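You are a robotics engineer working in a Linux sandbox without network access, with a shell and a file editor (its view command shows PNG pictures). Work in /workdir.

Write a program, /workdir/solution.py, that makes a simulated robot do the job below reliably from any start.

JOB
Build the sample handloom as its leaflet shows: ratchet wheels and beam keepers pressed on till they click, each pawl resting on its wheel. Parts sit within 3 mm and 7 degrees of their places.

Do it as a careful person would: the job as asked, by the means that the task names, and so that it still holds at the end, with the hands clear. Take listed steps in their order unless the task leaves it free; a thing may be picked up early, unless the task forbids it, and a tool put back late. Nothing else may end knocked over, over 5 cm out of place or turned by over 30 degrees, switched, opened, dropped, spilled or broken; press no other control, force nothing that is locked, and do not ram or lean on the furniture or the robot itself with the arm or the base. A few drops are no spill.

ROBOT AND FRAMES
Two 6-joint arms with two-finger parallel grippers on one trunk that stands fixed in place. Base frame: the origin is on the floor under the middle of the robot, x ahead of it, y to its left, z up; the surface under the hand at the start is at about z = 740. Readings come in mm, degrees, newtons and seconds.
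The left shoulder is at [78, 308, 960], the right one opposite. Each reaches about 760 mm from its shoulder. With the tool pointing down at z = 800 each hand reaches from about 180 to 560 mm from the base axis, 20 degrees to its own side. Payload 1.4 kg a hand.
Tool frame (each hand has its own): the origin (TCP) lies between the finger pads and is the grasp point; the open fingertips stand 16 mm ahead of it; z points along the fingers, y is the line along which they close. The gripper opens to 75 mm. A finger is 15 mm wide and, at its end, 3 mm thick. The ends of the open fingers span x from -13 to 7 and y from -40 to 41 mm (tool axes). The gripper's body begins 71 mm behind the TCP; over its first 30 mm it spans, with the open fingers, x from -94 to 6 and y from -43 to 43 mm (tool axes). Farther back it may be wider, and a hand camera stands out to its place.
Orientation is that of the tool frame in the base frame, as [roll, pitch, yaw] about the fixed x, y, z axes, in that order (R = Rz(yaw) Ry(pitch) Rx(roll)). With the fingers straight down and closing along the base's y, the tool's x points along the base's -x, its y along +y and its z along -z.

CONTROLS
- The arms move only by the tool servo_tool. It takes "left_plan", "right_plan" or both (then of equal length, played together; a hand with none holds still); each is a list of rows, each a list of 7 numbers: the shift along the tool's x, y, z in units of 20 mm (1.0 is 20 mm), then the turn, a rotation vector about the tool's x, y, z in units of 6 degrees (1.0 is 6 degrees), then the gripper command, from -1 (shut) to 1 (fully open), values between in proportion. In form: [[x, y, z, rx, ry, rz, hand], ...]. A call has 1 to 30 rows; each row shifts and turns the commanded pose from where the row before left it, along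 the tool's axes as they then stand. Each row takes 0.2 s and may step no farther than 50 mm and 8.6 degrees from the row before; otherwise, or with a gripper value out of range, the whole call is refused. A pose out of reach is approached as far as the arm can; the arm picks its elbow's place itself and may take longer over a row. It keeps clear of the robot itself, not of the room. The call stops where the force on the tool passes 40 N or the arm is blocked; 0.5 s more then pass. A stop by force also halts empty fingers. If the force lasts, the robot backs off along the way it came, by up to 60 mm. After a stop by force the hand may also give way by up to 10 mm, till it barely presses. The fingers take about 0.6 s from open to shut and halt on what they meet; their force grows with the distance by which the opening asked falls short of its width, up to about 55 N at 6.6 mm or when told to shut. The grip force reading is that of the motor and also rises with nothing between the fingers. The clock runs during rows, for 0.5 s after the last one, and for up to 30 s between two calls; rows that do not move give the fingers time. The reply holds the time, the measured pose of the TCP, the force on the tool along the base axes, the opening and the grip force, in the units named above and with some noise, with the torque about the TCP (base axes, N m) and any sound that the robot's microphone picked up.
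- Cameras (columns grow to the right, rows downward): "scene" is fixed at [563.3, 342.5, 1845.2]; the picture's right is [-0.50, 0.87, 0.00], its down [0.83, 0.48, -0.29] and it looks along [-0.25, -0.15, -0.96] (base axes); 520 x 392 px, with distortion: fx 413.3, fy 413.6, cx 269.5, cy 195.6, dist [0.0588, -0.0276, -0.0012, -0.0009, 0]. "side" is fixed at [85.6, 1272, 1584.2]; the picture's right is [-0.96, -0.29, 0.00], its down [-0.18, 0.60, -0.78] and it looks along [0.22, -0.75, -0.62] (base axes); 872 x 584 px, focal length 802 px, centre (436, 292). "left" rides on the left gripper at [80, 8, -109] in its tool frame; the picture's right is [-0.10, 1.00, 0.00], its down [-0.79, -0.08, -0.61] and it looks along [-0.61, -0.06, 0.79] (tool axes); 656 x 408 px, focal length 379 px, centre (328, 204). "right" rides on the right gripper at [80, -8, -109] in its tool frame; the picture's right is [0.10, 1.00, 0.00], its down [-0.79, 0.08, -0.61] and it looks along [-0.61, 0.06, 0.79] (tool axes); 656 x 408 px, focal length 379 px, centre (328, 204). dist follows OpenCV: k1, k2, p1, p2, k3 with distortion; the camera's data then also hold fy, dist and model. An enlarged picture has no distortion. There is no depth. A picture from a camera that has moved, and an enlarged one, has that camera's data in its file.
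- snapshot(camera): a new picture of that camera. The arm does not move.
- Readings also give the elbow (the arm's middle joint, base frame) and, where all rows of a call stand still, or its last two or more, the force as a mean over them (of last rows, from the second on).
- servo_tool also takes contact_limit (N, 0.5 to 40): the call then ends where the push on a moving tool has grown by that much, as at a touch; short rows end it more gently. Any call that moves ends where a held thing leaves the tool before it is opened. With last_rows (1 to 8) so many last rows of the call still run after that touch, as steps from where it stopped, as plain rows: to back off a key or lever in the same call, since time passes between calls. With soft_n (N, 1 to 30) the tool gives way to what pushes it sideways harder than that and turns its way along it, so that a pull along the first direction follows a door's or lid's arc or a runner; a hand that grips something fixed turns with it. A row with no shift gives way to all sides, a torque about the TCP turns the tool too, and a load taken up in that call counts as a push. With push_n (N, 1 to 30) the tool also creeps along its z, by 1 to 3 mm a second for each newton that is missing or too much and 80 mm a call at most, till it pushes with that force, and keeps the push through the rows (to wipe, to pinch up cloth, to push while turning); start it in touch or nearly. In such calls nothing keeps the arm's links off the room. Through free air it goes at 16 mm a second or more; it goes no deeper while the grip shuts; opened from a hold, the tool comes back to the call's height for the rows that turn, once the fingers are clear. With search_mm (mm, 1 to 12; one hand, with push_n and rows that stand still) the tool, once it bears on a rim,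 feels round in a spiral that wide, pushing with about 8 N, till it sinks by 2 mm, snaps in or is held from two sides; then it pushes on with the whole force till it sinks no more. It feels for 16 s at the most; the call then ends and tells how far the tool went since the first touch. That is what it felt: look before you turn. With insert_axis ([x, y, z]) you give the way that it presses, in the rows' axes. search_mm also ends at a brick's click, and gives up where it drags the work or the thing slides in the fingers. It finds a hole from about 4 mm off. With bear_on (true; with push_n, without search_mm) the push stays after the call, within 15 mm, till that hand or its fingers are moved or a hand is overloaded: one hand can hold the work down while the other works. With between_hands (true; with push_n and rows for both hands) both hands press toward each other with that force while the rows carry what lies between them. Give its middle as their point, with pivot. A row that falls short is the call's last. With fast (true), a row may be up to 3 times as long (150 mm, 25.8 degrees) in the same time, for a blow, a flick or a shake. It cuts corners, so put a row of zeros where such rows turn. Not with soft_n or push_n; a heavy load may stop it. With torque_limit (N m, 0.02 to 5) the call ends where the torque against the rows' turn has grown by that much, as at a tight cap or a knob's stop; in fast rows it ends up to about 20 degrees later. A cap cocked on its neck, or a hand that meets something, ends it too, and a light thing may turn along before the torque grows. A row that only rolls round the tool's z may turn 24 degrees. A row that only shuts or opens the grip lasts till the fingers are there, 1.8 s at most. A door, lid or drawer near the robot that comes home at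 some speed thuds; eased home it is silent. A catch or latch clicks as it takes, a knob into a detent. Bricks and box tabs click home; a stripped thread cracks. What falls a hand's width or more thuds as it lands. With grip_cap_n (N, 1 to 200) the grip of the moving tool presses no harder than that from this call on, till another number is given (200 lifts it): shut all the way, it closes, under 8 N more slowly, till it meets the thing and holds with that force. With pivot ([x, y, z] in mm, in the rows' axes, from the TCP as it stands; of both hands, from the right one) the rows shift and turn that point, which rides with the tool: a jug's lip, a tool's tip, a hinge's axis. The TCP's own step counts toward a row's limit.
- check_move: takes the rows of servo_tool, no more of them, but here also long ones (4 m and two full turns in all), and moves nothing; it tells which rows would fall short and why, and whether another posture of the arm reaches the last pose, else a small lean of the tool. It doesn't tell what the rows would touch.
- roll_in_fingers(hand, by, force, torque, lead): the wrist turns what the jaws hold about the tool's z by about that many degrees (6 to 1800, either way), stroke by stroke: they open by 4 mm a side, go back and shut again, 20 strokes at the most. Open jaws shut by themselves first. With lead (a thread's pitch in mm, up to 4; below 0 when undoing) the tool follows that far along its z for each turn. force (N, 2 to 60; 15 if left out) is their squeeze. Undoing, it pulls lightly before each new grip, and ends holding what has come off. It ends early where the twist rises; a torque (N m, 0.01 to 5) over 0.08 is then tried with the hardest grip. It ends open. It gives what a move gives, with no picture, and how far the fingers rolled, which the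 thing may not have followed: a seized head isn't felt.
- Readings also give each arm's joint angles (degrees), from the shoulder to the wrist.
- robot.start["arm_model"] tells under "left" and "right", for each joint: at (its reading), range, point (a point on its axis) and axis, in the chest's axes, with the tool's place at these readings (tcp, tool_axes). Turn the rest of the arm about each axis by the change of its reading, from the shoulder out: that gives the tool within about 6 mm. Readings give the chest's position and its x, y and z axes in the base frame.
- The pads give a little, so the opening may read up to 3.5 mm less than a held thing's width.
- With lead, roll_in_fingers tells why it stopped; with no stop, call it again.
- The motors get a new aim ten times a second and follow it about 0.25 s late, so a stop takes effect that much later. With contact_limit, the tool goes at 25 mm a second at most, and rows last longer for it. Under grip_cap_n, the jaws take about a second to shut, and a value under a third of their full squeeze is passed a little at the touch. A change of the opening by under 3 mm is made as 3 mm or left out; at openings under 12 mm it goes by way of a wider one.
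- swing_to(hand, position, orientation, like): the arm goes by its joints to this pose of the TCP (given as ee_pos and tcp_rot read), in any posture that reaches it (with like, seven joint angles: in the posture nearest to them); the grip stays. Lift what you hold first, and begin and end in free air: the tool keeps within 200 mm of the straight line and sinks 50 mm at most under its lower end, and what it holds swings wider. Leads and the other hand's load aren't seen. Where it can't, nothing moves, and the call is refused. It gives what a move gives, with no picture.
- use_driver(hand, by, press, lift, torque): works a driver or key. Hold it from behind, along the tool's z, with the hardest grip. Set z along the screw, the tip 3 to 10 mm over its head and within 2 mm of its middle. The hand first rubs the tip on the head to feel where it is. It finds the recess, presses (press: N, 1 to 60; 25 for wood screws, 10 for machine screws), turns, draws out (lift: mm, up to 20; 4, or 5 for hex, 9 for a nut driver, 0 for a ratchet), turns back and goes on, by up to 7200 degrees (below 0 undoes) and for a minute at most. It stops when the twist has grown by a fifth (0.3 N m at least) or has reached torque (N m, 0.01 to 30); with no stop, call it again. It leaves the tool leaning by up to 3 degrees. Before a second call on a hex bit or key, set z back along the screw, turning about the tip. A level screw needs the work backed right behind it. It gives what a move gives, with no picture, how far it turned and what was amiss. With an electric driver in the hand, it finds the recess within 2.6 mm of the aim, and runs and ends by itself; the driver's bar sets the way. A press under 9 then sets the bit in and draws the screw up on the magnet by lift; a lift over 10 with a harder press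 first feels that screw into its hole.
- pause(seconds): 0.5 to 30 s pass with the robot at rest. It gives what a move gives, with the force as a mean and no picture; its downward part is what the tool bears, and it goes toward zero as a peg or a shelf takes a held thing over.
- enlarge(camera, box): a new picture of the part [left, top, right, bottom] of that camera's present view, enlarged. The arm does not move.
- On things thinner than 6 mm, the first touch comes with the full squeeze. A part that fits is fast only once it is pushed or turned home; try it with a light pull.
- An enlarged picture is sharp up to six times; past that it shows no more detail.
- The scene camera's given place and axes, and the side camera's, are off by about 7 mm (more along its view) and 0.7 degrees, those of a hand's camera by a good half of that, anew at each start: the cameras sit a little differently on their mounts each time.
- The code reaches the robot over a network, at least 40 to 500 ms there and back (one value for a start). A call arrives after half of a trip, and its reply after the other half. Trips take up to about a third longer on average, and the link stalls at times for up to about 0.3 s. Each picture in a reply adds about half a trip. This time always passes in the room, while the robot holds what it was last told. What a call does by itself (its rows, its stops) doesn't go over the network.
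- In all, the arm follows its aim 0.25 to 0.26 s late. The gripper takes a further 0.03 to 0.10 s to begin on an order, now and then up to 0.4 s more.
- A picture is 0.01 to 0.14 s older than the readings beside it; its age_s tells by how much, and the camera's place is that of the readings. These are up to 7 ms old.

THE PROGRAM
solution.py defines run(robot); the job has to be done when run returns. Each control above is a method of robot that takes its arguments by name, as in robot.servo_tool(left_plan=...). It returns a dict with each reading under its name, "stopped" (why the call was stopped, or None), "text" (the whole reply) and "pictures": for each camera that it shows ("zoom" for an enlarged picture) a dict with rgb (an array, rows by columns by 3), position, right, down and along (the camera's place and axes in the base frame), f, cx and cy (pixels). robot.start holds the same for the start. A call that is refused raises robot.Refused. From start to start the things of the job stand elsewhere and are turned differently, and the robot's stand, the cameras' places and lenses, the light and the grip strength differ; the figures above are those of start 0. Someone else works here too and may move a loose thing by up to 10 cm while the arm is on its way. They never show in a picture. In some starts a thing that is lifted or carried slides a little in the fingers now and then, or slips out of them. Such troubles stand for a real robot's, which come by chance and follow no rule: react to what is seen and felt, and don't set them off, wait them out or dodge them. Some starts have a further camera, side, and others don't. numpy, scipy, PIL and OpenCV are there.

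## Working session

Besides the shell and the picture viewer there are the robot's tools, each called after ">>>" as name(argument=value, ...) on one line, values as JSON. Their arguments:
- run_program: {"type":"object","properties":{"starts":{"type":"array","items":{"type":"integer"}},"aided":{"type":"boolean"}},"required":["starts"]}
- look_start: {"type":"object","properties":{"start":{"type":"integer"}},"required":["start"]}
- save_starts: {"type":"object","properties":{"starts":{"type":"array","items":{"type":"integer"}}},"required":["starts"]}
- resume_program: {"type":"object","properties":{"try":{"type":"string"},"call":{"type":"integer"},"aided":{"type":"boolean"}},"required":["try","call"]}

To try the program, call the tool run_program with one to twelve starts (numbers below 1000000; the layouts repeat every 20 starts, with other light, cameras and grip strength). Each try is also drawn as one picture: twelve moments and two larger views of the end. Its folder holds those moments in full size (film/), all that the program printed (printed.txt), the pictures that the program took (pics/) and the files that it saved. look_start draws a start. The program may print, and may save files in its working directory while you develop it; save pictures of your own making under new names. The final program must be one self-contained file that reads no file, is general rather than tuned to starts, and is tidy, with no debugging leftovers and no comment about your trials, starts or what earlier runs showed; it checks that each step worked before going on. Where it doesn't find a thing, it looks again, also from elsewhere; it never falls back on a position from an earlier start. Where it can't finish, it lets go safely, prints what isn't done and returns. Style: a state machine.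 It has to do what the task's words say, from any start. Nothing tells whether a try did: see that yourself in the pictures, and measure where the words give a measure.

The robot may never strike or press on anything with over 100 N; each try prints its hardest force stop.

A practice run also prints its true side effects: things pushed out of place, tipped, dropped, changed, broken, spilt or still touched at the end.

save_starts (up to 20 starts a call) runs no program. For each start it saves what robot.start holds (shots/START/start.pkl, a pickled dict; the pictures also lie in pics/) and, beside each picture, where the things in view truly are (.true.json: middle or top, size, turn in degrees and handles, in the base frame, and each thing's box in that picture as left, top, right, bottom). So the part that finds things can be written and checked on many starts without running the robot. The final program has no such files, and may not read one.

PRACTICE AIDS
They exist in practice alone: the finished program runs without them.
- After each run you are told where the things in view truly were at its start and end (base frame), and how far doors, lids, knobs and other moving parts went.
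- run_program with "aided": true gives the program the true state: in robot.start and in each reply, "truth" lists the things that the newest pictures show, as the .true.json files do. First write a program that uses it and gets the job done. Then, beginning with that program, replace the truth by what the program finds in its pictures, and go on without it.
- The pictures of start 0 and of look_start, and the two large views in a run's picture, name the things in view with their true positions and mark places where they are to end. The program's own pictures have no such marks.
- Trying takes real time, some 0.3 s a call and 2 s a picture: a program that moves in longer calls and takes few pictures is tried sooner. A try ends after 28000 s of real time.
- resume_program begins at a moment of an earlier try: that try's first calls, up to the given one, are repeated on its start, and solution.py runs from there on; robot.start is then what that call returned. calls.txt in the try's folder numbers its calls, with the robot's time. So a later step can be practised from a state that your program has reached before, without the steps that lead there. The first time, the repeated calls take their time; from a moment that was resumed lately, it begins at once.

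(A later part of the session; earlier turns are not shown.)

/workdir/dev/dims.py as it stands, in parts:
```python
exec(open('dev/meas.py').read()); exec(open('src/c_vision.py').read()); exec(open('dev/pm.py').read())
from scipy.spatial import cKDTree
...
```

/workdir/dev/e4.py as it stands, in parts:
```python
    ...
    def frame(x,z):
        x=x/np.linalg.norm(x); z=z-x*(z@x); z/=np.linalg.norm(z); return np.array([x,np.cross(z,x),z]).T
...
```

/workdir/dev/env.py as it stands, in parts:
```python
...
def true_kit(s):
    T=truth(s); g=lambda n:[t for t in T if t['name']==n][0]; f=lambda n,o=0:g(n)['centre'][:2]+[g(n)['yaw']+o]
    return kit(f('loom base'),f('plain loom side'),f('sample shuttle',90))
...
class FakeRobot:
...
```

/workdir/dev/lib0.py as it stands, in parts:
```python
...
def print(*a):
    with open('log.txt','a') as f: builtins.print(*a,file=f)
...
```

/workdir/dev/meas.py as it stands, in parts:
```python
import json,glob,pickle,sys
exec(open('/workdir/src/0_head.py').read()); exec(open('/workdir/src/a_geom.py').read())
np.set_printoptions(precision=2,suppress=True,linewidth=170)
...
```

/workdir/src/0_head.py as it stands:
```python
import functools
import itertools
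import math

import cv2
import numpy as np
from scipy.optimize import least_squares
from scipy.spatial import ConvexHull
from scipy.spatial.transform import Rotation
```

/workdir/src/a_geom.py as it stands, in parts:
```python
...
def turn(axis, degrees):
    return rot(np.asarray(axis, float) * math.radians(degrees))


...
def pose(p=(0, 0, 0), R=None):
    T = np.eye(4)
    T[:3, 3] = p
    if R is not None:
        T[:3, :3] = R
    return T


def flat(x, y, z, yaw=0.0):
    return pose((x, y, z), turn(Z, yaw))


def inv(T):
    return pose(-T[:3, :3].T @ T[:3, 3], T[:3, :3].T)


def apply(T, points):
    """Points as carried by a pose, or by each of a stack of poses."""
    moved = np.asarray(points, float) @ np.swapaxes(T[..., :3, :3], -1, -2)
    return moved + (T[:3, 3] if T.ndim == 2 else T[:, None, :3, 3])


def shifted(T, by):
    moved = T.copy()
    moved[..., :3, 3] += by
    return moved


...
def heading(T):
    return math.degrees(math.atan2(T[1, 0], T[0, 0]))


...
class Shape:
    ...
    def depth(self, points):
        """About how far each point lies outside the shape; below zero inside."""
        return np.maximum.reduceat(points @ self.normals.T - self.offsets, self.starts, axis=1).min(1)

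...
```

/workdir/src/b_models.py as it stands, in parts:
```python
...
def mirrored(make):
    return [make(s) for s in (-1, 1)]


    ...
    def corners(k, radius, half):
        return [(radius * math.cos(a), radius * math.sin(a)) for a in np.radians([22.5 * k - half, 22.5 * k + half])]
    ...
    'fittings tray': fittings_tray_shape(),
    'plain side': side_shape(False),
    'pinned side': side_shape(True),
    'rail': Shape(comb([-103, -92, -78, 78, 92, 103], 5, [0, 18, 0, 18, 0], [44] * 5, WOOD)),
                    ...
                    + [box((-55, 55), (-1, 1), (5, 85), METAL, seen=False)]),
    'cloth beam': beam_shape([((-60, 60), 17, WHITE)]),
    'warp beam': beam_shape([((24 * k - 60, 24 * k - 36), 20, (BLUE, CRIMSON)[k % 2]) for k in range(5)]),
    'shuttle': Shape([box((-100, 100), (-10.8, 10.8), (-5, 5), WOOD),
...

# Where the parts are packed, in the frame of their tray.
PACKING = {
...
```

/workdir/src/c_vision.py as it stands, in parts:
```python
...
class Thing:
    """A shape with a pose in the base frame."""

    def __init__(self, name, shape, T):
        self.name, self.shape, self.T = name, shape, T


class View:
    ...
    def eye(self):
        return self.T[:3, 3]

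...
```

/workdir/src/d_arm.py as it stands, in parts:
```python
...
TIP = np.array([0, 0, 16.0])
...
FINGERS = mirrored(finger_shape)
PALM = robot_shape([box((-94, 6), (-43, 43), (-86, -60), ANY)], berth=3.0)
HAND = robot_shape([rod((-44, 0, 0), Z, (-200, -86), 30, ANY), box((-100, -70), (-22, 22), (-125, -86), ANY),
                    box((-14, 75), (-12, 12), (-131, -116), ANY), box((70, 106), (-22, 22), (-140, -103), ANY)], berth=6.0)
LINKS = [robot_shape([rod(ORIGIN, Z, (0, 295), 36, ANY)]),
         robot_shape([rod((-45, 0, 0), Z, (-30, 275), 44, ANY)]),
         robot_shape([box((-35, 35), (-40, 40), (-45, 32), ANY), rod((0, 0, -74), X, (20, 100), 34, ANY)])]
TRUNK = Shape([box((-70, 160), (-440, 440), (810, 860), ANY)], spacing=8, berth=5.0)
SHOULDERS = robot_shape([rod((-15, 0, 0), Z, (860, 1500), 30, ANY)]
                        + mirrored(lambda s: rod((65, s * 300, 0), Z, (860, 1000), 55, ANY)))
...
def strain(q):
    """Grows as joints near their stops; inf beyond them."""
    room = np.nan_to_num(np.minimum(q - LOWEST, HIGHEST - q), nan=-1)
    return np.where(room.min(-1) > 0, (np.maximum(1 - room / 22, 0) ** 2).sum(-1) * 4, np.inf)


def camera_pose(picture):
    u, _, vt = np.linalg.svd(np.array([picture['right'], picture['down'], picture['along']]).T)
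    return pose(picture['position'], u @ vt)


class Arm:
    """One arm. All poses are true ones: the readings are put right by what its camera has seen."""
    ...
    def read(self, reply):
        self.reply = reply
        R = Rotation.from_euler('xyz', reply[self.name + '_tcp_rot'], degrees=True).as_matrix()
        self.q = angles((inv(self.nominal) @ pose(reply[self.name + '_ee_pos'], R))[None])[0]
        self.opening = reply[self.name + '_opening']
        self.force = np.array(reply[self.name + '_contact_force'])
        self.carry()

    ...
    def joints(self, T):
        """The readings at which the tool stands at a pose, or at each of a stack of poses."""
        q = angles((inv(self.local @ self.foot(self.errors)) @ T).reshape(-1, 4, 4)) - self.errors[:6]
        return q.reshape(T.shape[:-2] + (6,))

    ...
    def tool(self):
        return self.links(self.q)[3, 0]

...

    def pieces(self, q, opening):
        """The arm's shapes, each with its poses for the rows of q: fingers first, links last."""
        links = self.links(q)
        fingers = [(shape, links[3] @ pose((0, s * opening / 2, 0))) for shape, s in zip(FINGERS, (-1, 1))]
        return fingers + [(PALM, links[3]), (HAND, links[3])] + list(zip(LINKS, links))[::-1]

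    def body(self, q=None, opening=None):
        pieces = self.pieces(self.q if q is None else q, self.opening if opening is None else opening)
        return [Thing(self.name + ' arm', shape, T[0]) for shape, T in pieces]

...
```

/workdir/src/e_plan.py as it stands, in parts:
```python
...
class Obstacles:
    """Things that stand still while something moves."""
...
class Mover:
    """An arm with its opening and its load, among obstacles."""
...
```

View /workdir/v/a.png

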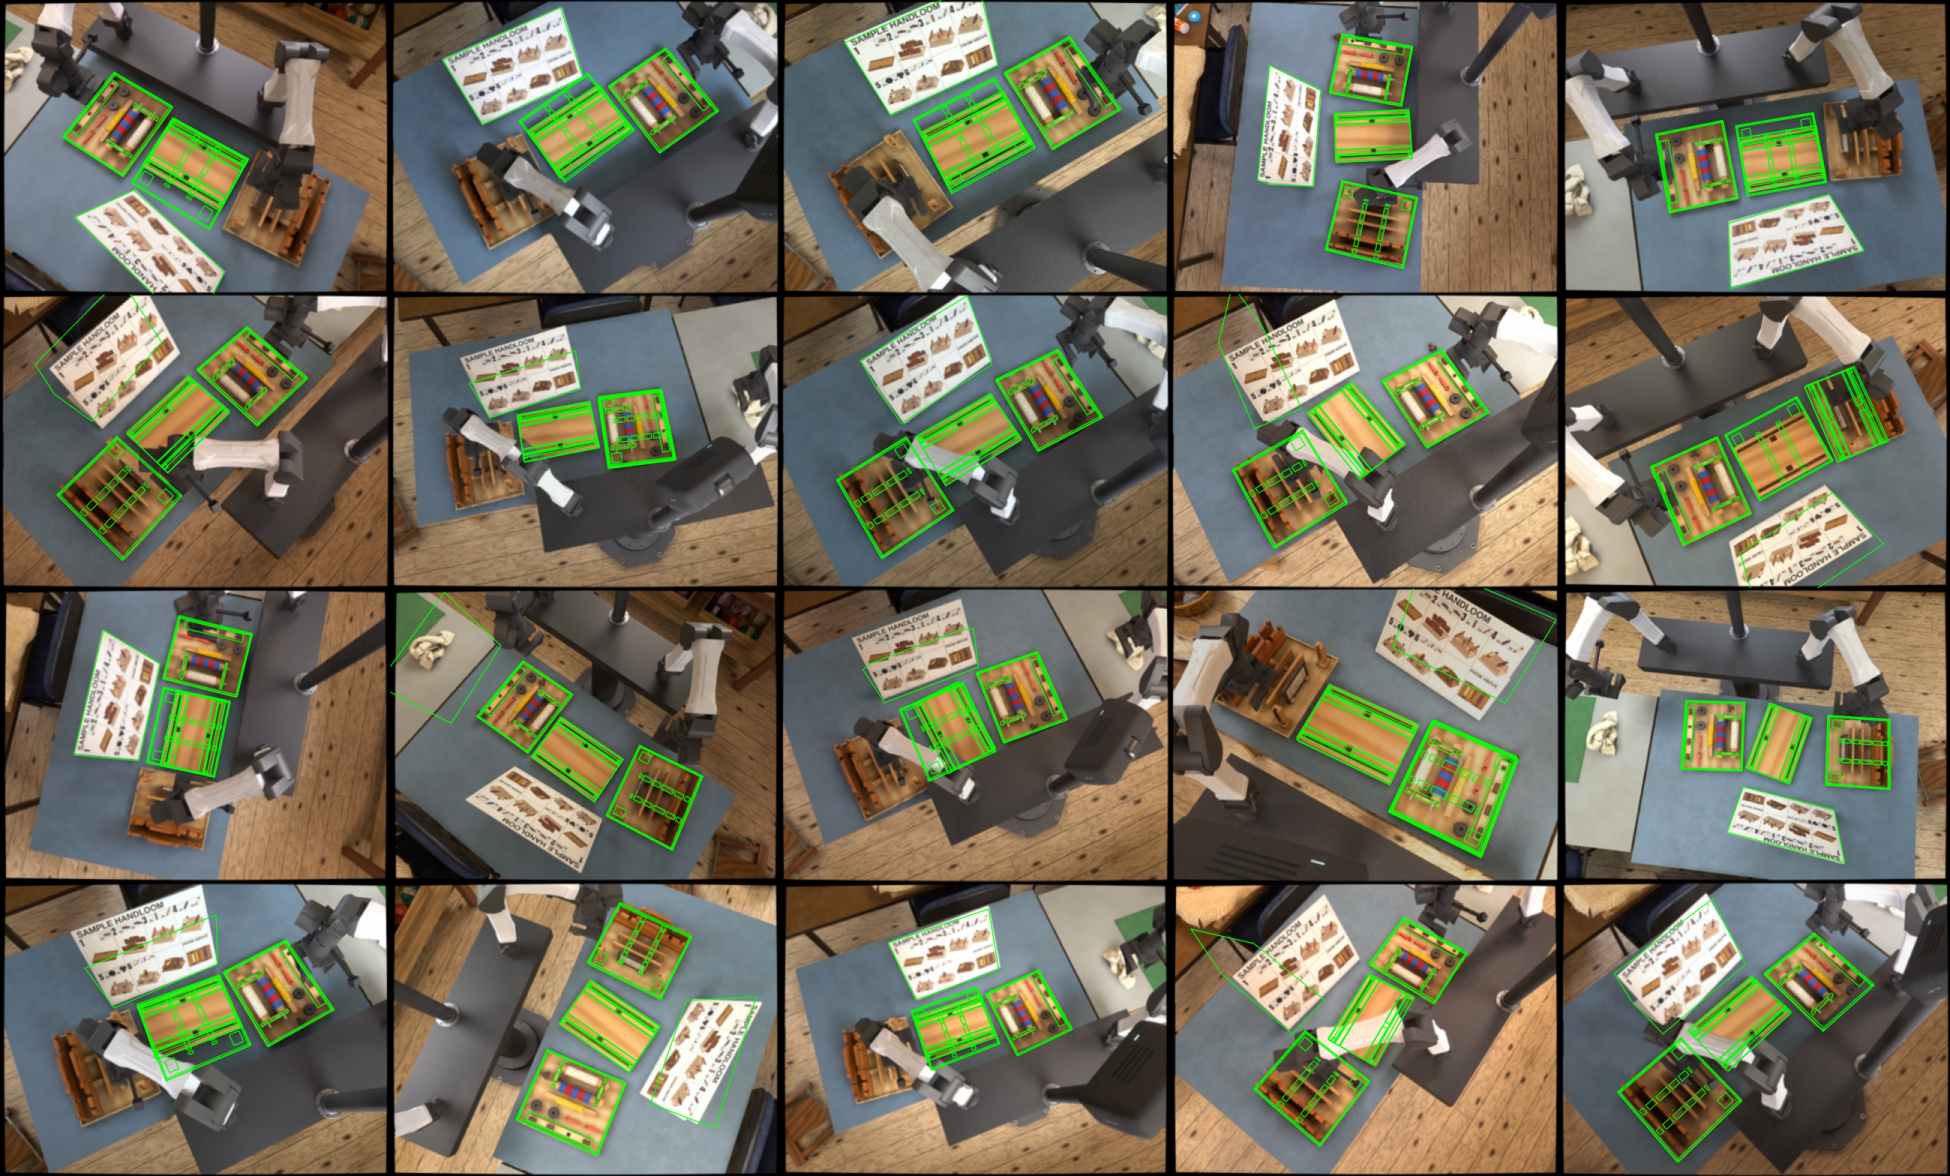

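```bash
cd /workdir && python3 - <<'E'
import re
p='src/d_arm.py'; s=open(p).read()
old=s[s.index("    def pieces(self, q, opening):"):s.index("    def body(self")]
new='''    def pieces(self, q, opening):
        """The arm's shapes, each with its poses for the rows of q: the hand's first, the upper arm last."""
        links = self.links(q)
        return hand_pieces(links[3], opening) + list(zip(LINKS, links))[::-1]

'''
s=s.replace(old,new)
s=s.replace('''def camera_pose(picture):''','''def hand_pieces(tools, opening):
    """The two fingers, the palm and the rest of a hand, each with its poses for a stack of tool poses."""
    half = tools[:, :3, 1] * np.reshape(opening, (-1, 1)) / 2
    return [(FINGERS[0], shifted(tools, -half)), (FINGERS[1], shifted(tools, half)), (PALM, tools), (HAND, tools)]


def camera_pose(picture):''')
open(p,'w').write(s)
p='src/c_vision.py'; s=open(p).read()
s=s.replace('''    """A shape with a pose in the base frame."""

    def __init__(self, name, shape, T):
        self.name, self.shape, self.T = name, shape, T
''','''    """A shape with a pose in the base frame; holder is the tray or base that it rests on."""

    def __init__(self, name, shape, T, holder=None):
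        self.name, self.shape, self.T, self.holder = name, shape, T, holder
''')
open(p,'w').write(s)
p='src/a_geom.py'; s=open(p).read()
s=s.replace('''def inv(T):''','''def spun(axis, degrees):
    return pose(R=turn(axis, degrees))


def inv(T):''')
open(p,'w').write(s)
E
cat > src/f_loom.py <<'E'
# ---------------------------------------------------------------- the loom

class Place:
    """Where a part belongs in the base's frame; it goes there along way, for the last entry mm in a guide."""

    def __init__(self, kind, T, entry, way=-Z):
        self.kind, self.T, self.entry, self.way = kind, T, entry, way
        self.part, self.done = None, False


def leaflet_steps():
    upright = spun(X, 90)
    return [
        [Place('plain side', flat(0, 85, -14), 14), Place('pinned side', flat(0, -85, -14), 14)],
        [Place('post', flat(0, 64, -14, 180), 14), Place('post', flat(0, -64, -14), 14)]
        + mirrored(lambda s: Place('rail', flat(s * 128, 0, 30, 90), 36)),
        [Place('cloth beam', flat(-85, 0, 40.6, 90), 41), Place('warp beam', flat(85, 0, 40.6, 90), 41)],
        mirrored(lambda s: Place('wheel', pose((s * 85, -100, 40.6)) @ upright, 17, Y))
        + [Place('keeper', flat(s * 85, t * 85, 66), 17) for t in (-1, 1) for s in (-1, 1)],
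        mirrored(lambda s: Place('pawl', flat(s * 42, -100, 74, 90 - 90 * s) @ upright, 16, Y))
        + [Place('heddle', flat(0, 0, 20.5, 90), 76), Place('shuttle', flat(-35, 0, 88, 90), 8)]]


class Hold:
    """A family of grips: the fingertips at one of the tips, closing along across, and pointing along towards
    after a lean about across. They open by gap a side, and only a hold that fits is used to put a part in."""

    def __init__(self, tips, across, towards, width, leans=range(-60, 61, 10), gap=7.0, fits=True, cost=0.0):
        self.width, self.gap, self.fits = width, gap, fits
        self.tools, self.costs = [], []
        for (rank, tip), lean, y in itertools.product(enumerate(tips), leans, (across, -across)):
            z = turn(across, lean) @ towards
            self.tools.append(pose(tip - TIP[2] * z, np.column_stack([np.cross(y, z), y, z])))
            self.costs.append(cost + 0.3 * rank + (lean / 70) ** 2)


class Kind:
    """The grips of a kind of part as tool poses in its frame, and the turns that leave it as it was."""

    def __init__(self, name, holds, alike):
        self.shape, self.alike = SHAPES[name], np.array(alike)
        rows = [(T, cost, h.width, h.gap, h.fits) for h in holds for T, cost in zip(h.tools, h.costs)]
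        tools, costs, widths, gaps, fits = (np.array(column) for column in zip(*rows))
        alone = Obstacles([Thing(name, self.shape, pose())])
        free = alone.room(hand_pieces(tools, widths + 2 * gaps)) > 1.5
        self.tools = (self.alike[:, None] @ tools[free]).reshape(-1, 4, 4)
        self.costs, self.widths, self.gaps, self.fits = (np.tile(a[free], len(alike)) for a in (costs, widths, gaps, fits))


@functools.cache
def kind_of(name):
    same, half_turn = [pose()], [pose(), spun(Z, 180)]
    if name.endswith('side'):
        return Kind(name, [Hold([(0, 0, 77), (12, 0, 77), (-12, 0, 77)], Y, -Z, 12)], same)
    if name.endswith('beam'):
        tips = [(x, 0, -7) for x in (0, 20, -20, 40, -40)]
        return Kind(name, [Hold(tips, Y, -Z, 34 if name == 'cloth beam' else 40, range(-60, 61, 15), gap=5.0)],
                    [spun(X, a) for a in range(0, 360, 20)])
    if name == 'rail':
        return Kind(name, [Hold([(x, 0, 24) for x in (0, 25, -25)], Y, -Z, 10)], half_turn)
    if name == 'post':
        return Kind(name, [Hold([(0, 0, 88), (0, 0, 96)], X, -Z, 24),
                           Hold([(0, 0, 40)], X, -Z, 24, (-90, -70, 70, 90), fits=False)], same)
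    if name == 'heddle':
        return Kind(name, [Hold([(x, 0, 72) for x in (0, 25, -25)], Y, -Z, 10)], half_turn)
    if name == 'shuttle':
        return Kind(name, [Hold([(x, 0, -4) for x in (0, 20, -20, 40, -40)], Y, -Z, 27, gap=5.0)],
                    half_turn + [T @ spun(X, 180) for T in half_turn])
    if name == 'keeper':
        wide = range(-90, 91, 15)
        return Kind(name, [Hold([(0, 0, 2.5), (0, 0, 5), (8, 0, 4), (11, 0, 4)], Y, -Z, 15, wide, gap=5.0),
                           Hold([(0, 0, 2.5), (0, 0, 5), (0, 3, 6), (0, -3, 6)], X, -Z, 30, wide, gap=4.0, cost=0.3),
                           Hold([(0, y, -10) for y in (3, -3)], X, -Z, 12, (-120, -90, 90, 120), gap=5.0, fits=False)], half_turn)
    if name == 'wheel':
        return Kind(name, [Hold([(0, 0, -4)], Y, -Z, 44, (-40, -20, 0, 20, 40), gap=5.0, fits=False),
                           Hold([(10, 0, 0)], Z, -X, 14, (0,), gap=4.0)],
                    [spun(Z, a) @ spun(X, b) for a in np.arange(0, 360, 22.5) for b in (0, 180)])
    return Kind(name, [Hold([(0, 0, -2.5)], Y, -Z, 18, (-40, -20, 0, 20, 40), gap=5.0, fits=False),
                       Hold([(44, 0, -2.5)], Y, -Z, 11, (-40, -20, 0, 20, 40), gap=5.0, fits=False, cost=0.5),
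                       Hold([(26, -4, 0)], Z, -Y, 10, range(-45, 46, 15), gap=4.0)], [pose(), spun(X, 180)])


class Leg:
    """One hand's share in moving a part: its grip, and the part's pose where it gives it up."""

    def __init__(self, arm, tool, width, gap, fits):
        self.arm, self.tool, self.width, self.gap, self.fits, self.end = arm, tool, width, gap, fits, None

    @property
    def opening(self):
        return self.width + 2 * self.gap


class Planner:
    """Finds the legs that take a part to its place: one if a hand can do it alone, else two."""

    BACK, LIFT, STAND_OFF = 45.0, 45.0, 20.0
    PASSING = 5.0

    def __init__(self, arms, things, part, place, base):
        self.arms, self.part, self.kind = arms, part, kind_of(part.name)
        self.things = [t for t in things if t is not part]
        self.goal, self.out = base @ place.T, -base[:3, :3] @ place.way * (place.entry + self.STAND_OFF)

    def ease(self, arm, tools, openings, away, most=120):
        """What it costs to work at each of some tool poses, to come along the fingers and to leave by away."""
        stages = [tools, tools @ pose(-self.BACK * Z), shifted(tools, away)]
        qs = [arm.joints(T) for T in stages]
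        cost = sum(strain(q) for q in qs) / 3 + 2.5 * (1 + tools[:, 2, 2])
        rows = np.argsort(cost)[:min(most, np.isfinite(cost).sum())]
        eased = np.full(len(cost), np.inf)
        if len(rows):
            room = Mover(arm, self.things, np.tile(openings[rows], 3)).room(np.vstack([q[rows] for q in qs]), 8.0)
            eased[rows] = cost[rows] + cramped(room.reshape(3, -1).min(0))
        return eased

    def picking(self, arm):
        kind = self.kind
        return kind.costs + self.ease(arm, self.part.T @ kind.tools, kind.widths + 2 * kind.gaps, self.LIFT * Z, 300)

    def placing(self, arm, tools, openings):
        """For each grip: the cost of putting the part in with it, and the part's pose then."""
        goals = self.goal @ self.kind.alike
        every = (goals @ tools[:, None]).reshape(-1, 4, 4)
        _, first, back = np.unique((every.reshape(-1, 16) @ np.sqrt(np.arange(16))).round(4), True, True)
        cost = self.ease(arm, every[first], np.repeat(openings, len(goals))[first], self.out)[back].reshape(len(tools), -1)
        return cost.min(1), goals[cost.argmin(1)]

    def leg(self, arm, k):
        kind = self.kind
        return Leg(arm, kind.tools[k], kind.widths[k], kind.gaps[k], kind.fits[k])

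    def plan(self, held=None):
        """The cost and the legs, beginning with the leg held if the part is in a hand already."""
        kind, endings, firsts = self.kind, {}, []
        for arm in self.arms:
            endings[arm] = np.full(len(kind.tools), np.inf), np.zeros_like(kind.tools)
            endings[arm][0][kind.fits], endings[arm][1][kind.fits] = self.placing(
                arm, kind.tools[kind.fits], (kind.widths + 2 * kind.gaps)[kind.fits])
            if not held:
                cost = self.picking(arm)
                firsts += [(cost[k], self.leg(arm, k), endings[arm][0][k], endings[arm][1][k])
                           for k in np.flatnonzero(np.isfinite(cost))]
        if held:
            cost, end = self.placing(held.arm, held.tool[None], np.array([held.opening]))
            firsts = [(0.0, held, cost[0] if held.fits else np.inf, end[0])]
        best = np.inf, []
        for cost, leg, ending, end in firsts:
            if cost + ending < best[0]:
                leg.end, best = end, (cost + ending, [leg])
        pairs = []
        for cost, leg, _, _ in sorted(firsts, key=lambda f: f[0])[:40]:
            taker = next(a for a in self.arms if a is not leg.arm)
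            seconds = cost + self.PASSING + kind.costs + endings[taker][0]
            ks = np.argsort(seconds)[:min(150, (seconds < best[0]).sum())]
            if len(ks):
                seconds = seconds[ks] + cramped(self.between_hands(leg, ks) - 1)
                pairs += [(seconds[i], leg, taker, ks[i]) for i in np.argsort(seconds)[:4]]
        for cost, leg, taker, k in sorted(pairs, key=lambda p: p[0])[:40]:
            if cost < best[0]:
                giving, taking = copy.copy(leg), self.leg(taker, k)
                effort, giving.end = self.meeting(giving, taking)
                taking.end = endings[taker][1][k]
                if cost + effort < best[0]:
                    best = cost + effort, [giving, taking]
        return best

    def between_hands(self, leg, ks):
        """The room between the hand of a leg and hands with the grips ks, either of them open."""
        kind, rooms = self.kind, []
        for mine, theirs in ((leg.width, kind.widths + 2 * kind.gaps), (leg.opening, kind.widths)):
            hand = [Thing('hand', shape, T[0]) for shape, T in hand_pieces(leg.tool[None], mine)]
            rooms.append(Obstacles(hand).room(hand_pieces(kind.tools[ks], theirs[ks]), 8.0))
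        return np.minimum(*rooms)

    def meeting(self, giving, taking):
        """The cost of the best pose at which to pass the part on, and that pose."""
        poses = meeting_poses()
        qs = [[leg.arm.joints(poses @ leg.tool @ pose(-back * Z)) for back in (0, self.BACK)] for leg in (giving, taking)]
        cost = sum(strain(q) + (q[:, 3:] ** 2).sum(1) / 12000 for pair in qs for q in pair) / 2
        for k in np.argsort(cost)[:min(8, np.isfinite(cost).sum())]:
            givers = giving.arm.body(qs[0][0][k], giving.opening)
            giver = Mover(giving.arm, self.things, giving.opening, self.part, inv(giving.tool))
            links = Obstacles(givers).room(taking.arm.pieces(qs[1][0][k], taking.opening)[4:])
            hand = Obstacles(givers[4:]).room(taking.arm.pieces(qs[1][0][k], taking.opening)[:4])
            taker = Mover(taking.arm, self.things, taking.opening)
            if min(giver.room([qs[0][0][k]]), taker.room([qs[1][0][k]]), links, hand) > 12:
                return cost[k], poses[k]
        return np.inf, None


def cramped(room):
    """What it costs to work with so little room."""
    return np.where(room > 0.8, 4 / np.maximum(room, 0.8) - 0.5, np.inf)


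@functools.cache
def meeting_poses(count=5000):
    poses = np.tile(np.eye(4), (count, 1, 1))
    poses[:, :3, :3] = Rotation.random(count, 0).as_matrix()
    poses[:, :3, 3] = np.random.default_rng(0).uniform((330, -90, 930), (470, 90, 1020), (count, 3))
    return poses
E
sed -i 's/^import functools/import copy\nimport functools/' src/0_head.py
cat > dev/plan1.py <<'E'
exec(open('dev/env.py').read())
def world(s):
    R=FakeRobot(s); arms=[Arm(R,n) for n in('left','right')]; W=true_kit(s)
    W+=[Thing('table',SHAPES['table'],flat(0,0,740)),Thing('trunk',TRUNK,pose()),Thing('sh',SHOULDERS,pose()),Thing('leaflet',SHAPES['leaflet'],flat(W[0].T[0,3]+210,W[0].T[1,3],740))]
    return arms,W
if __name__=='__main__':
  for s in map(int,sys.argv[1:]):
    for flip in(0,180):
        arms,W=world(s); base=W[0].T@spun(Z,flip); out=[];t0=time.time(); used=[]
        for step in leaflet_steps():
            for pl in step:
                part=[t for t in W if t.name==pl.kind and t not in used][0]; used.append(part)
                c,legs=Planner(arms,W,part,pl,base).plan()
                out.append('%s %s%.0f'%(pl.kind[:3],''.join(l.arm.name[0].upper() for l in legs),c))
                part.T=base@pl.T
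        print(s,'%4d'%heading(base),'|'.join(out),'%.0fs'%(time.time()-t0),flush=True)
E
python3 dev/plan1.py 0 3 11
```

```text
0  -89 pla L0|pin L0|pos L3|pos inf|rai L0|rai L2|clo L1|war L1|whe inf|whe inf|kee inf|kee R1|kee inf|kee R2|paw inf|paw inf|hed L0|shu L3 8s
0   91 pla L3|pin L1|pos inf|pos L1|rai L0|rai L2|clo RL8|war RL9|whe inf|whe inf|kee inf|kee inf|kee R1|kee R3|paw inf|paw inf|hed L0|shu R3 12s
3 -175 pla L2|pin L2|pos L1|pos L1|rai L0|rai L2|clo L1|war L1|whe inf|whe inf|kee L1|kee inf|kee L2|kee R1|paw inf|paw inf|hed L0|shu L1 6s
3    4 pla L1|pin L0|pos L0|pos L1|rai L0|rai L2|clo L1|war RL9|whe inf|whe inf|kee L1|kee L2|kee inf|kee inf|paw inf|paw inf|hed L0|shu L1 8s
11  -88 pla inf|pin L0|pos L1|pos inf|rai L0|rai L6|clo L1|war L1|whe inf|whe inf|kee inf|kee R5|kee inf|kee inf|paw inf|paw inf|hed L0|shu L4 5s
11   92 pla L3|pin inf|pos inf|pos L1|rai L0|rai L3|clo RL9|war RL9|whe inf|whe inf|kee inf|kee inf|kee R5|kee inf|paw inf|paw inf|hed L0|shu L4 7s
```

```bash
cd /workdir && cat > dev/t.py <<'E'
exec(open('dev/plan1.py').read().split("if __name__")[0])
for n in('plain side','pinned side','post','rail','heddle','cloth beam','warp beam','shuttle','keeper','wheel','pawl'):
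    k=kind_of(n); print(n,len(k.tools),k.fits.sum())
arms,W=world(0); base=W[0].T; used=[]
for step in leaflet_steps():
    for pl in step:
        part=[t for t in W if t.name==pl.kind and t not in used][0]; used.append(part)
        P=Planner(arms,W,part,pl,base); k=P.kind
        if pl.kind in('post','wheel','keeper','pawl'):
            o=[]
            for a in arms:
                c=P.picking(a); e=P.placing(a,k.tools[k.fits],(k.widths+2*k.gaps)[k.fits])[0] if k.fits.any() else np.array([np.inf])
                o.append('%s pick %d (%.1f) place %d (%.1f)'%(a.name,np.isfinite(c).sum(),c.min(),np.isfinite(e).sum(),e.min()))
            print(pl.kind,o)
        part.T=base@pl.T
E
python3 dev/t.py
```

```text
plain side 50 50
pinned side 40 40
post 60 52
rail 120 120
heddle 148 148
cloth beam 1206 1206
warp beam 1206 1206
shuttle 432 432
keeper 440 416
wheel 384 64
pawl 68 28
post ['left pick 9 (0.0) place 7 (0.3)', 'right pick 0 (inf) place 0 (inf)']
post ['left pick 10 (0.1) place 12 (0.0)', 'right pick 0 (inf) place 3 (1.7)']
wheel ['left pick 4 (2.2) place 0 (inf)', 'right pick 18 (0.6) place 0 (inf)']
wheel ['left pick 0 (inf) place 0 (inf)', 'right pick 36 (0.6) place 0 (inf)']
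keeper ['left pick 6 (2.0) place 84 (0.2)', 'right pick 92 (0.5) place 16 (0.5)']
keeper ['left pick 6 (3.3) place 76 (0.2)', 'right pick 104 (0.5) place 80 (0.3)']
keeper ['left pick 4 (4.2) place 96 (0.2)', 'right pick 114 (0.5) place 0 (inf)']
keeper ['left pick 0 (inf) place 64 (0.3)', 'right pick 112 (0.5) place 48 (0.5)']
pawl ['left pick 0 (inf) place 0 (inf)', 'right pick 6 (0.8) place 0 (inf)']
pawl ['left pick 0 (inf) place 0 (inf)', 'right pick 4 (0.7) place 0 (inf)']
```

```bash
cd /workdir && python3 - <<'E'
p='src/f_loom.py'; s=open(p).read()
s=s.replace('''    """Where a part belongs in the base's frame; it goes there along way, for the last entry mm in a guide."""

    def __init__(self, kind, T, entry, way=-Z):
        self.kind, self.T, self.entry, self.way = kind, T, entry, way
''','''    """Where a part belongs in the base's frame. It goes there along way, for the last entry mm in a guide;
    for the last short mm there is no room for the fingers."""

    def __init__(self, kind, T, entry, way=-Z, short=0.0):
        self.kind, self.T, self.entry, self.way, self.short = kind, T, entry, way, short
''')
s=s.replace("upright, 17, Y))","upright, 17, Y, 9))").replace("upright, 16, Y))","upright, 16, Y, 9))")
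s=s[:s.index("class Leg:")]+'''@functools.cache
def rests_of(name):
    """The poses in which a part lies firmly on the level z = 0, the firmest first."""
    kind = kind_of(name)
    hull, rests = ConvexHull(kind.shape.corners), []
    planes = hull.equations.round(3) + 0.0
    for plane in np.unique(planes, axis=0):
        R = Rotation.align_vectors([-Z], [plane[:3]])[0].as_matrix()
        T = pose(-plane[3] * Z, R)
        foot = apply(T, hull.points[hull.simplices[(planes == plane).all(1)].ravel()] - kind.shape.middle)[:, :2]
        firm = -ConvexHull(foot).equations[:, 2].max() / apply(T, kind.shape.middle)[2]
        if firm > 0.09:
            rests.append((firm, T))
    kept = []
    for _, T in sorted(rests, key=lambda rest: -rest[0]):
        if not any(((T @ kind.alike)[:, 2, :3] @ other[2, :3]).max() > 0.98 for other in kept):
            kept.append(T)
    return kept


class Leg:
    """One hand's share in moving a part: its grip, the part's pose at the end, and what happens there."""

    PLACE, PASS, PUT_DOWN = 'place', 'pass', 'put down'

    def __init__(self, arm, tool, width, gap, fits, end=None, ending=None):
        self.arm, self.tool, self.width, self.gap, self.fits = arm, tool, width, gap, fits
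        self.opening, self.end, self.ending = width + 2 * gap, end, ending

    def until(self, end, ending):
        return Leg(self.arm, self.tool, self.width, self.gap, self.fits, end, ending)


class Planner:
    """Finds the legs that take a part to its place: directly, from hand to hand, or by way of a put-down."""

    BACK, LIFT, STAND_OFF = 45.0, 45.0, 20.0
    PASSING, RESTING = 5.0, 7.0

    def __init__(self, arms, things, part, place, base):
        self.arms, self.part, self.kind = arms, part, kind_of(part.name)
        self.things = [t for t in things if t is not part]
        way = base[:3, :3] @ place.way
        self.goals = base @ place.T @ self.kind.alike
        self.short, self.out = -way * place.short, -way * (place.entry + self.STAND_OFF - place.short)
        fits, count = self.kind.fits, len(self.kind.tools)
        self.last_costs = {arm: np.full(count, np.inf) for arm in arms}
        self.last_ends = {arm: np.zeros((count, 4, 4)) for arm in arms}
        for arm in arms:
            self.last_costs[arm][fits], self.last_ends[arm][fits] = self.placing(
                arm, self.kind.tools[fits], self.kind.openings[fits])

    def ease(self, arm, tools, openings, away, most=150):
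        """What it costs to work at each of some tool poses, to come along the fingers and to leave by away."""
        qs = [arm.joints(T) for T in (tools, tools @ pose(-self.BACK * Z), shifted(tools, away))]
        cost = sum(strain(q) for q in qs) / 3 + 2.5 * (1 + tools[:, 2, 2])
        rows = np.argsort(cost)[:min(most, np.isfinite(cost).sum())]
        eased = np.full(len(cost), np.inf)
        if len(rows):
            room = Mover(arm, self.things, np.tile(openings[rows], 3)).room(np.vstack([q[rows] for q in qs]), 8.0)
            eased[rows] = cost[rows] + cramped(room.reshape(3, -1).min(0))
        return eased

    def picking(self, arm, T, costs=0.0):
        """For each grip, the cost of picking the part up from the pose T, on top of the given costs."""
        costs, kind = costs + self.kind.costs, self.kind
        ks = np.isfinite(costs)
        costs[ks] += self.ease(arm, T @ kind.tools[ks], kind.openings[ks], self.LIFT * Z, 300)
        return costs

    def placing(self, arm, tools, openings):
        """For each of some grips: the cost of putting the part in with it, and the part's pose then."""
        every = (shifted(self.goals, self.short) @ tools[:, None]).reshape(-1, 4, 4)
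        _, first, back = np.unique((every.reshape(-1, 16) @ np.sqrt(np.arange(16))).round(4), True, True)
        cost = self.ease(arm, every[first], np.repeat(openings, len(self.goals))[first], self.out)
        cost = cost[back].reshape(len(tools), -1)
        return cost.min(1), self.goals[cost.argmin(1)]

    def leg(self, arm, k):
        kind = self.kind
        return Leg(arm, kind.tools[k], kind.widths[k], kind.gaps[k], kind.fits[k], self.last_ends[arm][k], Leg.PLACE)

    def plan(self, held=None):
        """The cost and the legs, beginning with the leg held if the part is in a hand already."""
        if held:
            cost, end = self.placing(held.arm, held.tool[None], np.array([held.opening]))
            firsts, plans = [(0.0, held)], [(cost[0] if held.fits else np.inf, [held.until(end[0], Leg.PLACE)])]
        else:
            firsts, plans = [], []
            for arm in self.arms:
                costs = self.picking(arm, self.part.T)
                firsts += [(costs[k], self.leg(arm, k)) for k in np.argsort(costs)[:25] if np.isfinite(costs[k])]
                costs = costs + self.last_costs[arm]
                plans.append((costs.min(), [self.leg(arm, costs.argmin())]))
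        for planning in (self.passing, self.resting):
            plans += planning(firsts, min(cost for cost, _ in plans))
        cost, legs = min(plans, key=lambda plan: plan[0])
        return cost, legs if np.isfinite(cost) else []

    def passing(self, firsts, limit):
        pairs, plans = [], []
        for cost, leg in firsts:
            taker = next(a for a in self.arms if a is not leg.arm)
            costs = cost + self.PASSING + self.kind.costs + self.last_costs[taker]
            ks = np.argsort(costs)[:min(200, (costs < limit).sum())]
            if len(ks):
                costs = costs[ks] + cramped(self.between_hands(leg, ks) - 1)
                pairs += [(costs[i], leg, self.leg(taker, ks[i])) for i in np.argsort(costs)[:5]]
        for cost, giving, taking in sorted(pairs, key=lambda pair: pair[0])[:40]:
            if cost + 0.5 < limit:
                effort, end = self.meeting(giving, taking)
                plans.append((cost + effort, [giving.until(end, Leg.PASS), taking]))
                limit = min(limit, cost + effort)
        return plans

    def between_hands(self, leg, ks):
        """The room between the hand of a leg and hands with the grips ks, either of them open."""
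        kind, rooms = self.kind, []
        for mine, theirs in ((leg.width, kind.openings), (leg.opening, kind.widths)):
            hand = [Thing('hand', shape, T[0]) for shape, T in hand_pieces(leg.tool[None], mine)]
            rooms.append(Obstacles(hand).room(hand_pieces(kind.tools[ks], theirs[ks]), 8.0))
        return np.minimum(*rooms)

    def meeting(self, giving, taking):
        """The cost of the best pose at which to pass the part on, and that pose."""
        poses = meeting_poses()
        qs = [[leg.arm.joints(poses @ leg.tool @ pose(-back * Z)) for back in (0, self.BACK)] for leg in (giving, taking)]
        cost = sum(strain(q) + (q[:, 3:] ** 2).sum(1) / 12000 for pair in qs for q in pair) / 2
        for k in np.argsort(cost)[:min(8, np.isfinite(cost).sum())]:
            giver, taker = giving.arm.body(qs[0][0][k], giving.opening), taking.arm.pieces(qs[1][0][k], taking.opening)
            rooms = [Obstacles(giver).room(taker[4:]), Obstacles(giver[4:]).room(taker[:4]),
                     Mover(giving.arm, self.things, giving.opening, self.part, inv(giving.tool)).room([qs[0][0][k]]),
                     Mover(taking.arm, self.things, taking.opening).room([qs[1][0][k]])]
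            if min(rooms) > 12:
                return cost[k], poses[k]
        return np.inf, None

    def spots(self, count=500):
        """Poses in which the part can be left on a tray or on the base."""
        rng, shape, rests = np.random.default_rng(0), self.kind.shape, rests_of(self.part.name)
        floors = [t.T @ pose(rng.uniform(t.shape.low, t.shape.high) * (1, 1, 0) + FLOORS[t.name] * Z)
                  for t in self.things if t.name in FLOORS for _ in range(count)]
        spots = np.array([T @ spun(Z, rng.uniform(0, 360)) @ rests[rng.integers(len(rests))]
                          @ self.kind.alike[rng.integers(len(self.kind.alike))] for T in floors])
        spots = spots[Obstacles(self.things).room([(shape, shifted(spots, 8 * Z))], 8.0) > 7.5]
        under = apply(spots, shape.corners[np.argsort(shape.corners[:, 0])[::1 + len(shape.corners) // 16]])
        under[:, :, 2] = under[:, :, 2].min(1, keepdims=True) - 3
        borne = [t.shape.depth(apply(inv(t.T), under.reshape(-1, 3))) < 0 for t in self.things if t.name in FLOORS]
        return spots[np.any(borne, 0).reshape(len(spots), -1).all(1)]

    def resting(self, firsts, limit):
        if not firsts or limit < self.RESTING + 2:
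            return []
        spots, plans = self.spots(), []

        def rough(arm, tools, costs):
            at = (spots[:, None] @ tools).reshape(-1, 4, 4)
            return (strain(arm.joints(at)) + 2.5 * (1 + at[:, 2, 2])).reshape(len(spots), -1).T + costs[:, None]
        lasts = {arm: np.argsort(costs + self.kind.costs)[:60] for arm, costs in self.last_costs.items()}
        putting = np.vstack([rough(leg.arm, leg.tool[None], np.array([cost])) for cost, leg in firsts])
        taking = np.vstack([rough(arm, self.kind.tools[ks], self.last_costs[arm][ks]) for arm, ks in lasts.items()])
        total = putting.min(0) + taking.min(0)
        for k in np.argsort(total)[:min(10, np.isfinite(total).sum())]:
            options = [firsts[i] for i in np.argsort(putting[:, k])[:3]]
            costs = [cost + self.ease(leg.arm, (spots[k] @ leg.tool)[None], np.array([leg.opening]), self.LIFT * Z)[0]
                     for cost, leg in options]
            cost = min(costs) + min(self.picking(arm, spots[k], self.last_costs[arm]).min() for arm in self.arms)
            plans.append((cost + self.RESTING, [options[np.argmin(costs)][1].until(spots[k], Leg.PUT_DOWN)]))
        return plans


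'''+s[s.index("def cramped(room):"):]
s=s.replace('''for a in (costs, widths, gaps, fits))
''','''for a in (costs, widths, gaps, fits))
        self.openings = self.widths + 2 * self.gaps
''')
open(p,'w').write(s)
p='src/b_models.py'; s=open(p).read()
s=s.replace('''# Where the parts are packed''','''# The heights at which parts can rest on the things that hold them.
FLOORS = {'base': 0.0, 'frame tray': 5.5, 'fittings tray': 5.5}

# Where the parts are packed''')
open(p,'w').write(s)
p='src/0_head.py'; s=open(p).read().replace('import copy\n',''); open(p,'w').write(s)
p='dev/plan1.py'; s=open(p).read().replace("''.join(l.arm.name[0].upper() for l in legs)","''.join(l.arm.name[0].upper()+'_'*(l.ending=='put down') for l in legs)"); open(p,'w').write(s)
E
cat > dev/t.py <<'E'
exec(open('dev/env.py').read())
for n in('plain side','pinned side','post','rail','heddle','cloth beam','warp beam','shuttle','keeper','wheel','pawl'):
    print(n,[(T[2].round(2).tolist()) for T in rests_of(n)])
E
python3 dev/t.py; python3 dev/plan1.py 0 3 11
```

```text
plain side [[0.0, 1.0, 0.0, 6.0], [-0.0, -1.0, 0.0, 6.0], [0.0, 0.0, 1.0, -0.0], [-0.0, 0.0, -1.0, 105.0]]
pinned side [[0.0, 0.97, 0.23, 5.84], [-0.0, -1.0, 0.0, 6.0]]
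post [[0.0, 1.0, 0.0, 10.0], [-0.0, -1.0, 0.0, 10.0], [1.0, 0.0, 0.0, 12.0], [-1.0, 0.0, 0.0, 12.0], [0.0, 0.0, 1.0, -0.0], [-0.0, 0.0, -1.0, 110.0]]
rail [[0.0, 1.0, 0.0, 5.0], [0.0, 0.0, 1.0, -0.0], [-0.0, 0.0, -1.0, 44.0]]
heddle [[0.0, 1.0, 0.0, 5.0], [0.0, 0.0, 1.0, -0.0], [-0.0, 0.0, -1.0, 90.0]]
cloth beam [[0.0, 0.71, -0.71, 16.42], [-1.0, 0.0, 0.0, 107.6]]
warp beam [[0.0, 0.71, -0.71, 19.32], [-1.0, 0.0, 0.0, 107.6]]
shuttle [[0.0, 0.0, 1.0, 9.5], [0.0, 1.0, 0.0, 13.5]]
keeper [[0.88, 0.0, 0.47, 13.26], [-0.0, 0.0, -1.0, 12.0], [0.0, 1.0, 0.09, 7.47], [0.0, 0.0, 1.0, 17.0]]
wheel [[0.0, 0.0, 1.0, 7.0], [0.98, -0.19, 0.0, 21.78]]
pawl [[-0.0, 0.0, -1.0, 5.0], [-0.08, 1.0, -0.0, 8.97]]
0  -89 pla L0|pin L0|pos L3|pos L_7|rai L0|rai L2|clo L1|war L1|whe RL8|whe RL8|kee R_8|kee R1|kee R_8|kee R2|paw RL9|paw RL9|hed L0|shu L3 15s
0   91 pla L3|pin L1|pos L_7|pos L1|rai L0|rai L2|clo RL8|war RL9|whe RL8|whe RL8|kee R_8|kee R_8|kee R1|kee R3|paw RL9|paw RL9|hed L0|shu R3 19s
3 -175 pla L2|pin L2|pos L1|pos L1|rai L0|rai L2|clo L1|war L1|whe RL8|whe inf|kee L1|kee R_8|kee L2|kee R1|paw RL9|paw RL9|hed L0|shu L1 11s
3    4 pla L1|pin L0|pos L0|pos L1|rai L0|rai L2|clo L1|war L3|whe LR10|whe RL8|kee L1|kee L2|kee R_8|kee R_8|paw RL9|paw RL9|hed L0|shu L1 14s
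11  -88 pla inf|pin L0|pos L1|pos L_9|rai L0|rai L6|clo L1|war L1|whe RL8|whe RL8|kee R_8|kee R5|kee inf|kee inf|paw RL9|paw RL9|hed L0|shu L4 12s
11   92 pla L3|pin inf|pos L_9|pos L1|rai L0|rai L3|clo RL9|war RL9|whe inf|whe inf|kee inf|kee inf|kee R5|kee R_8|paw inf|paw inf|hed L0|shu L4 17s
```

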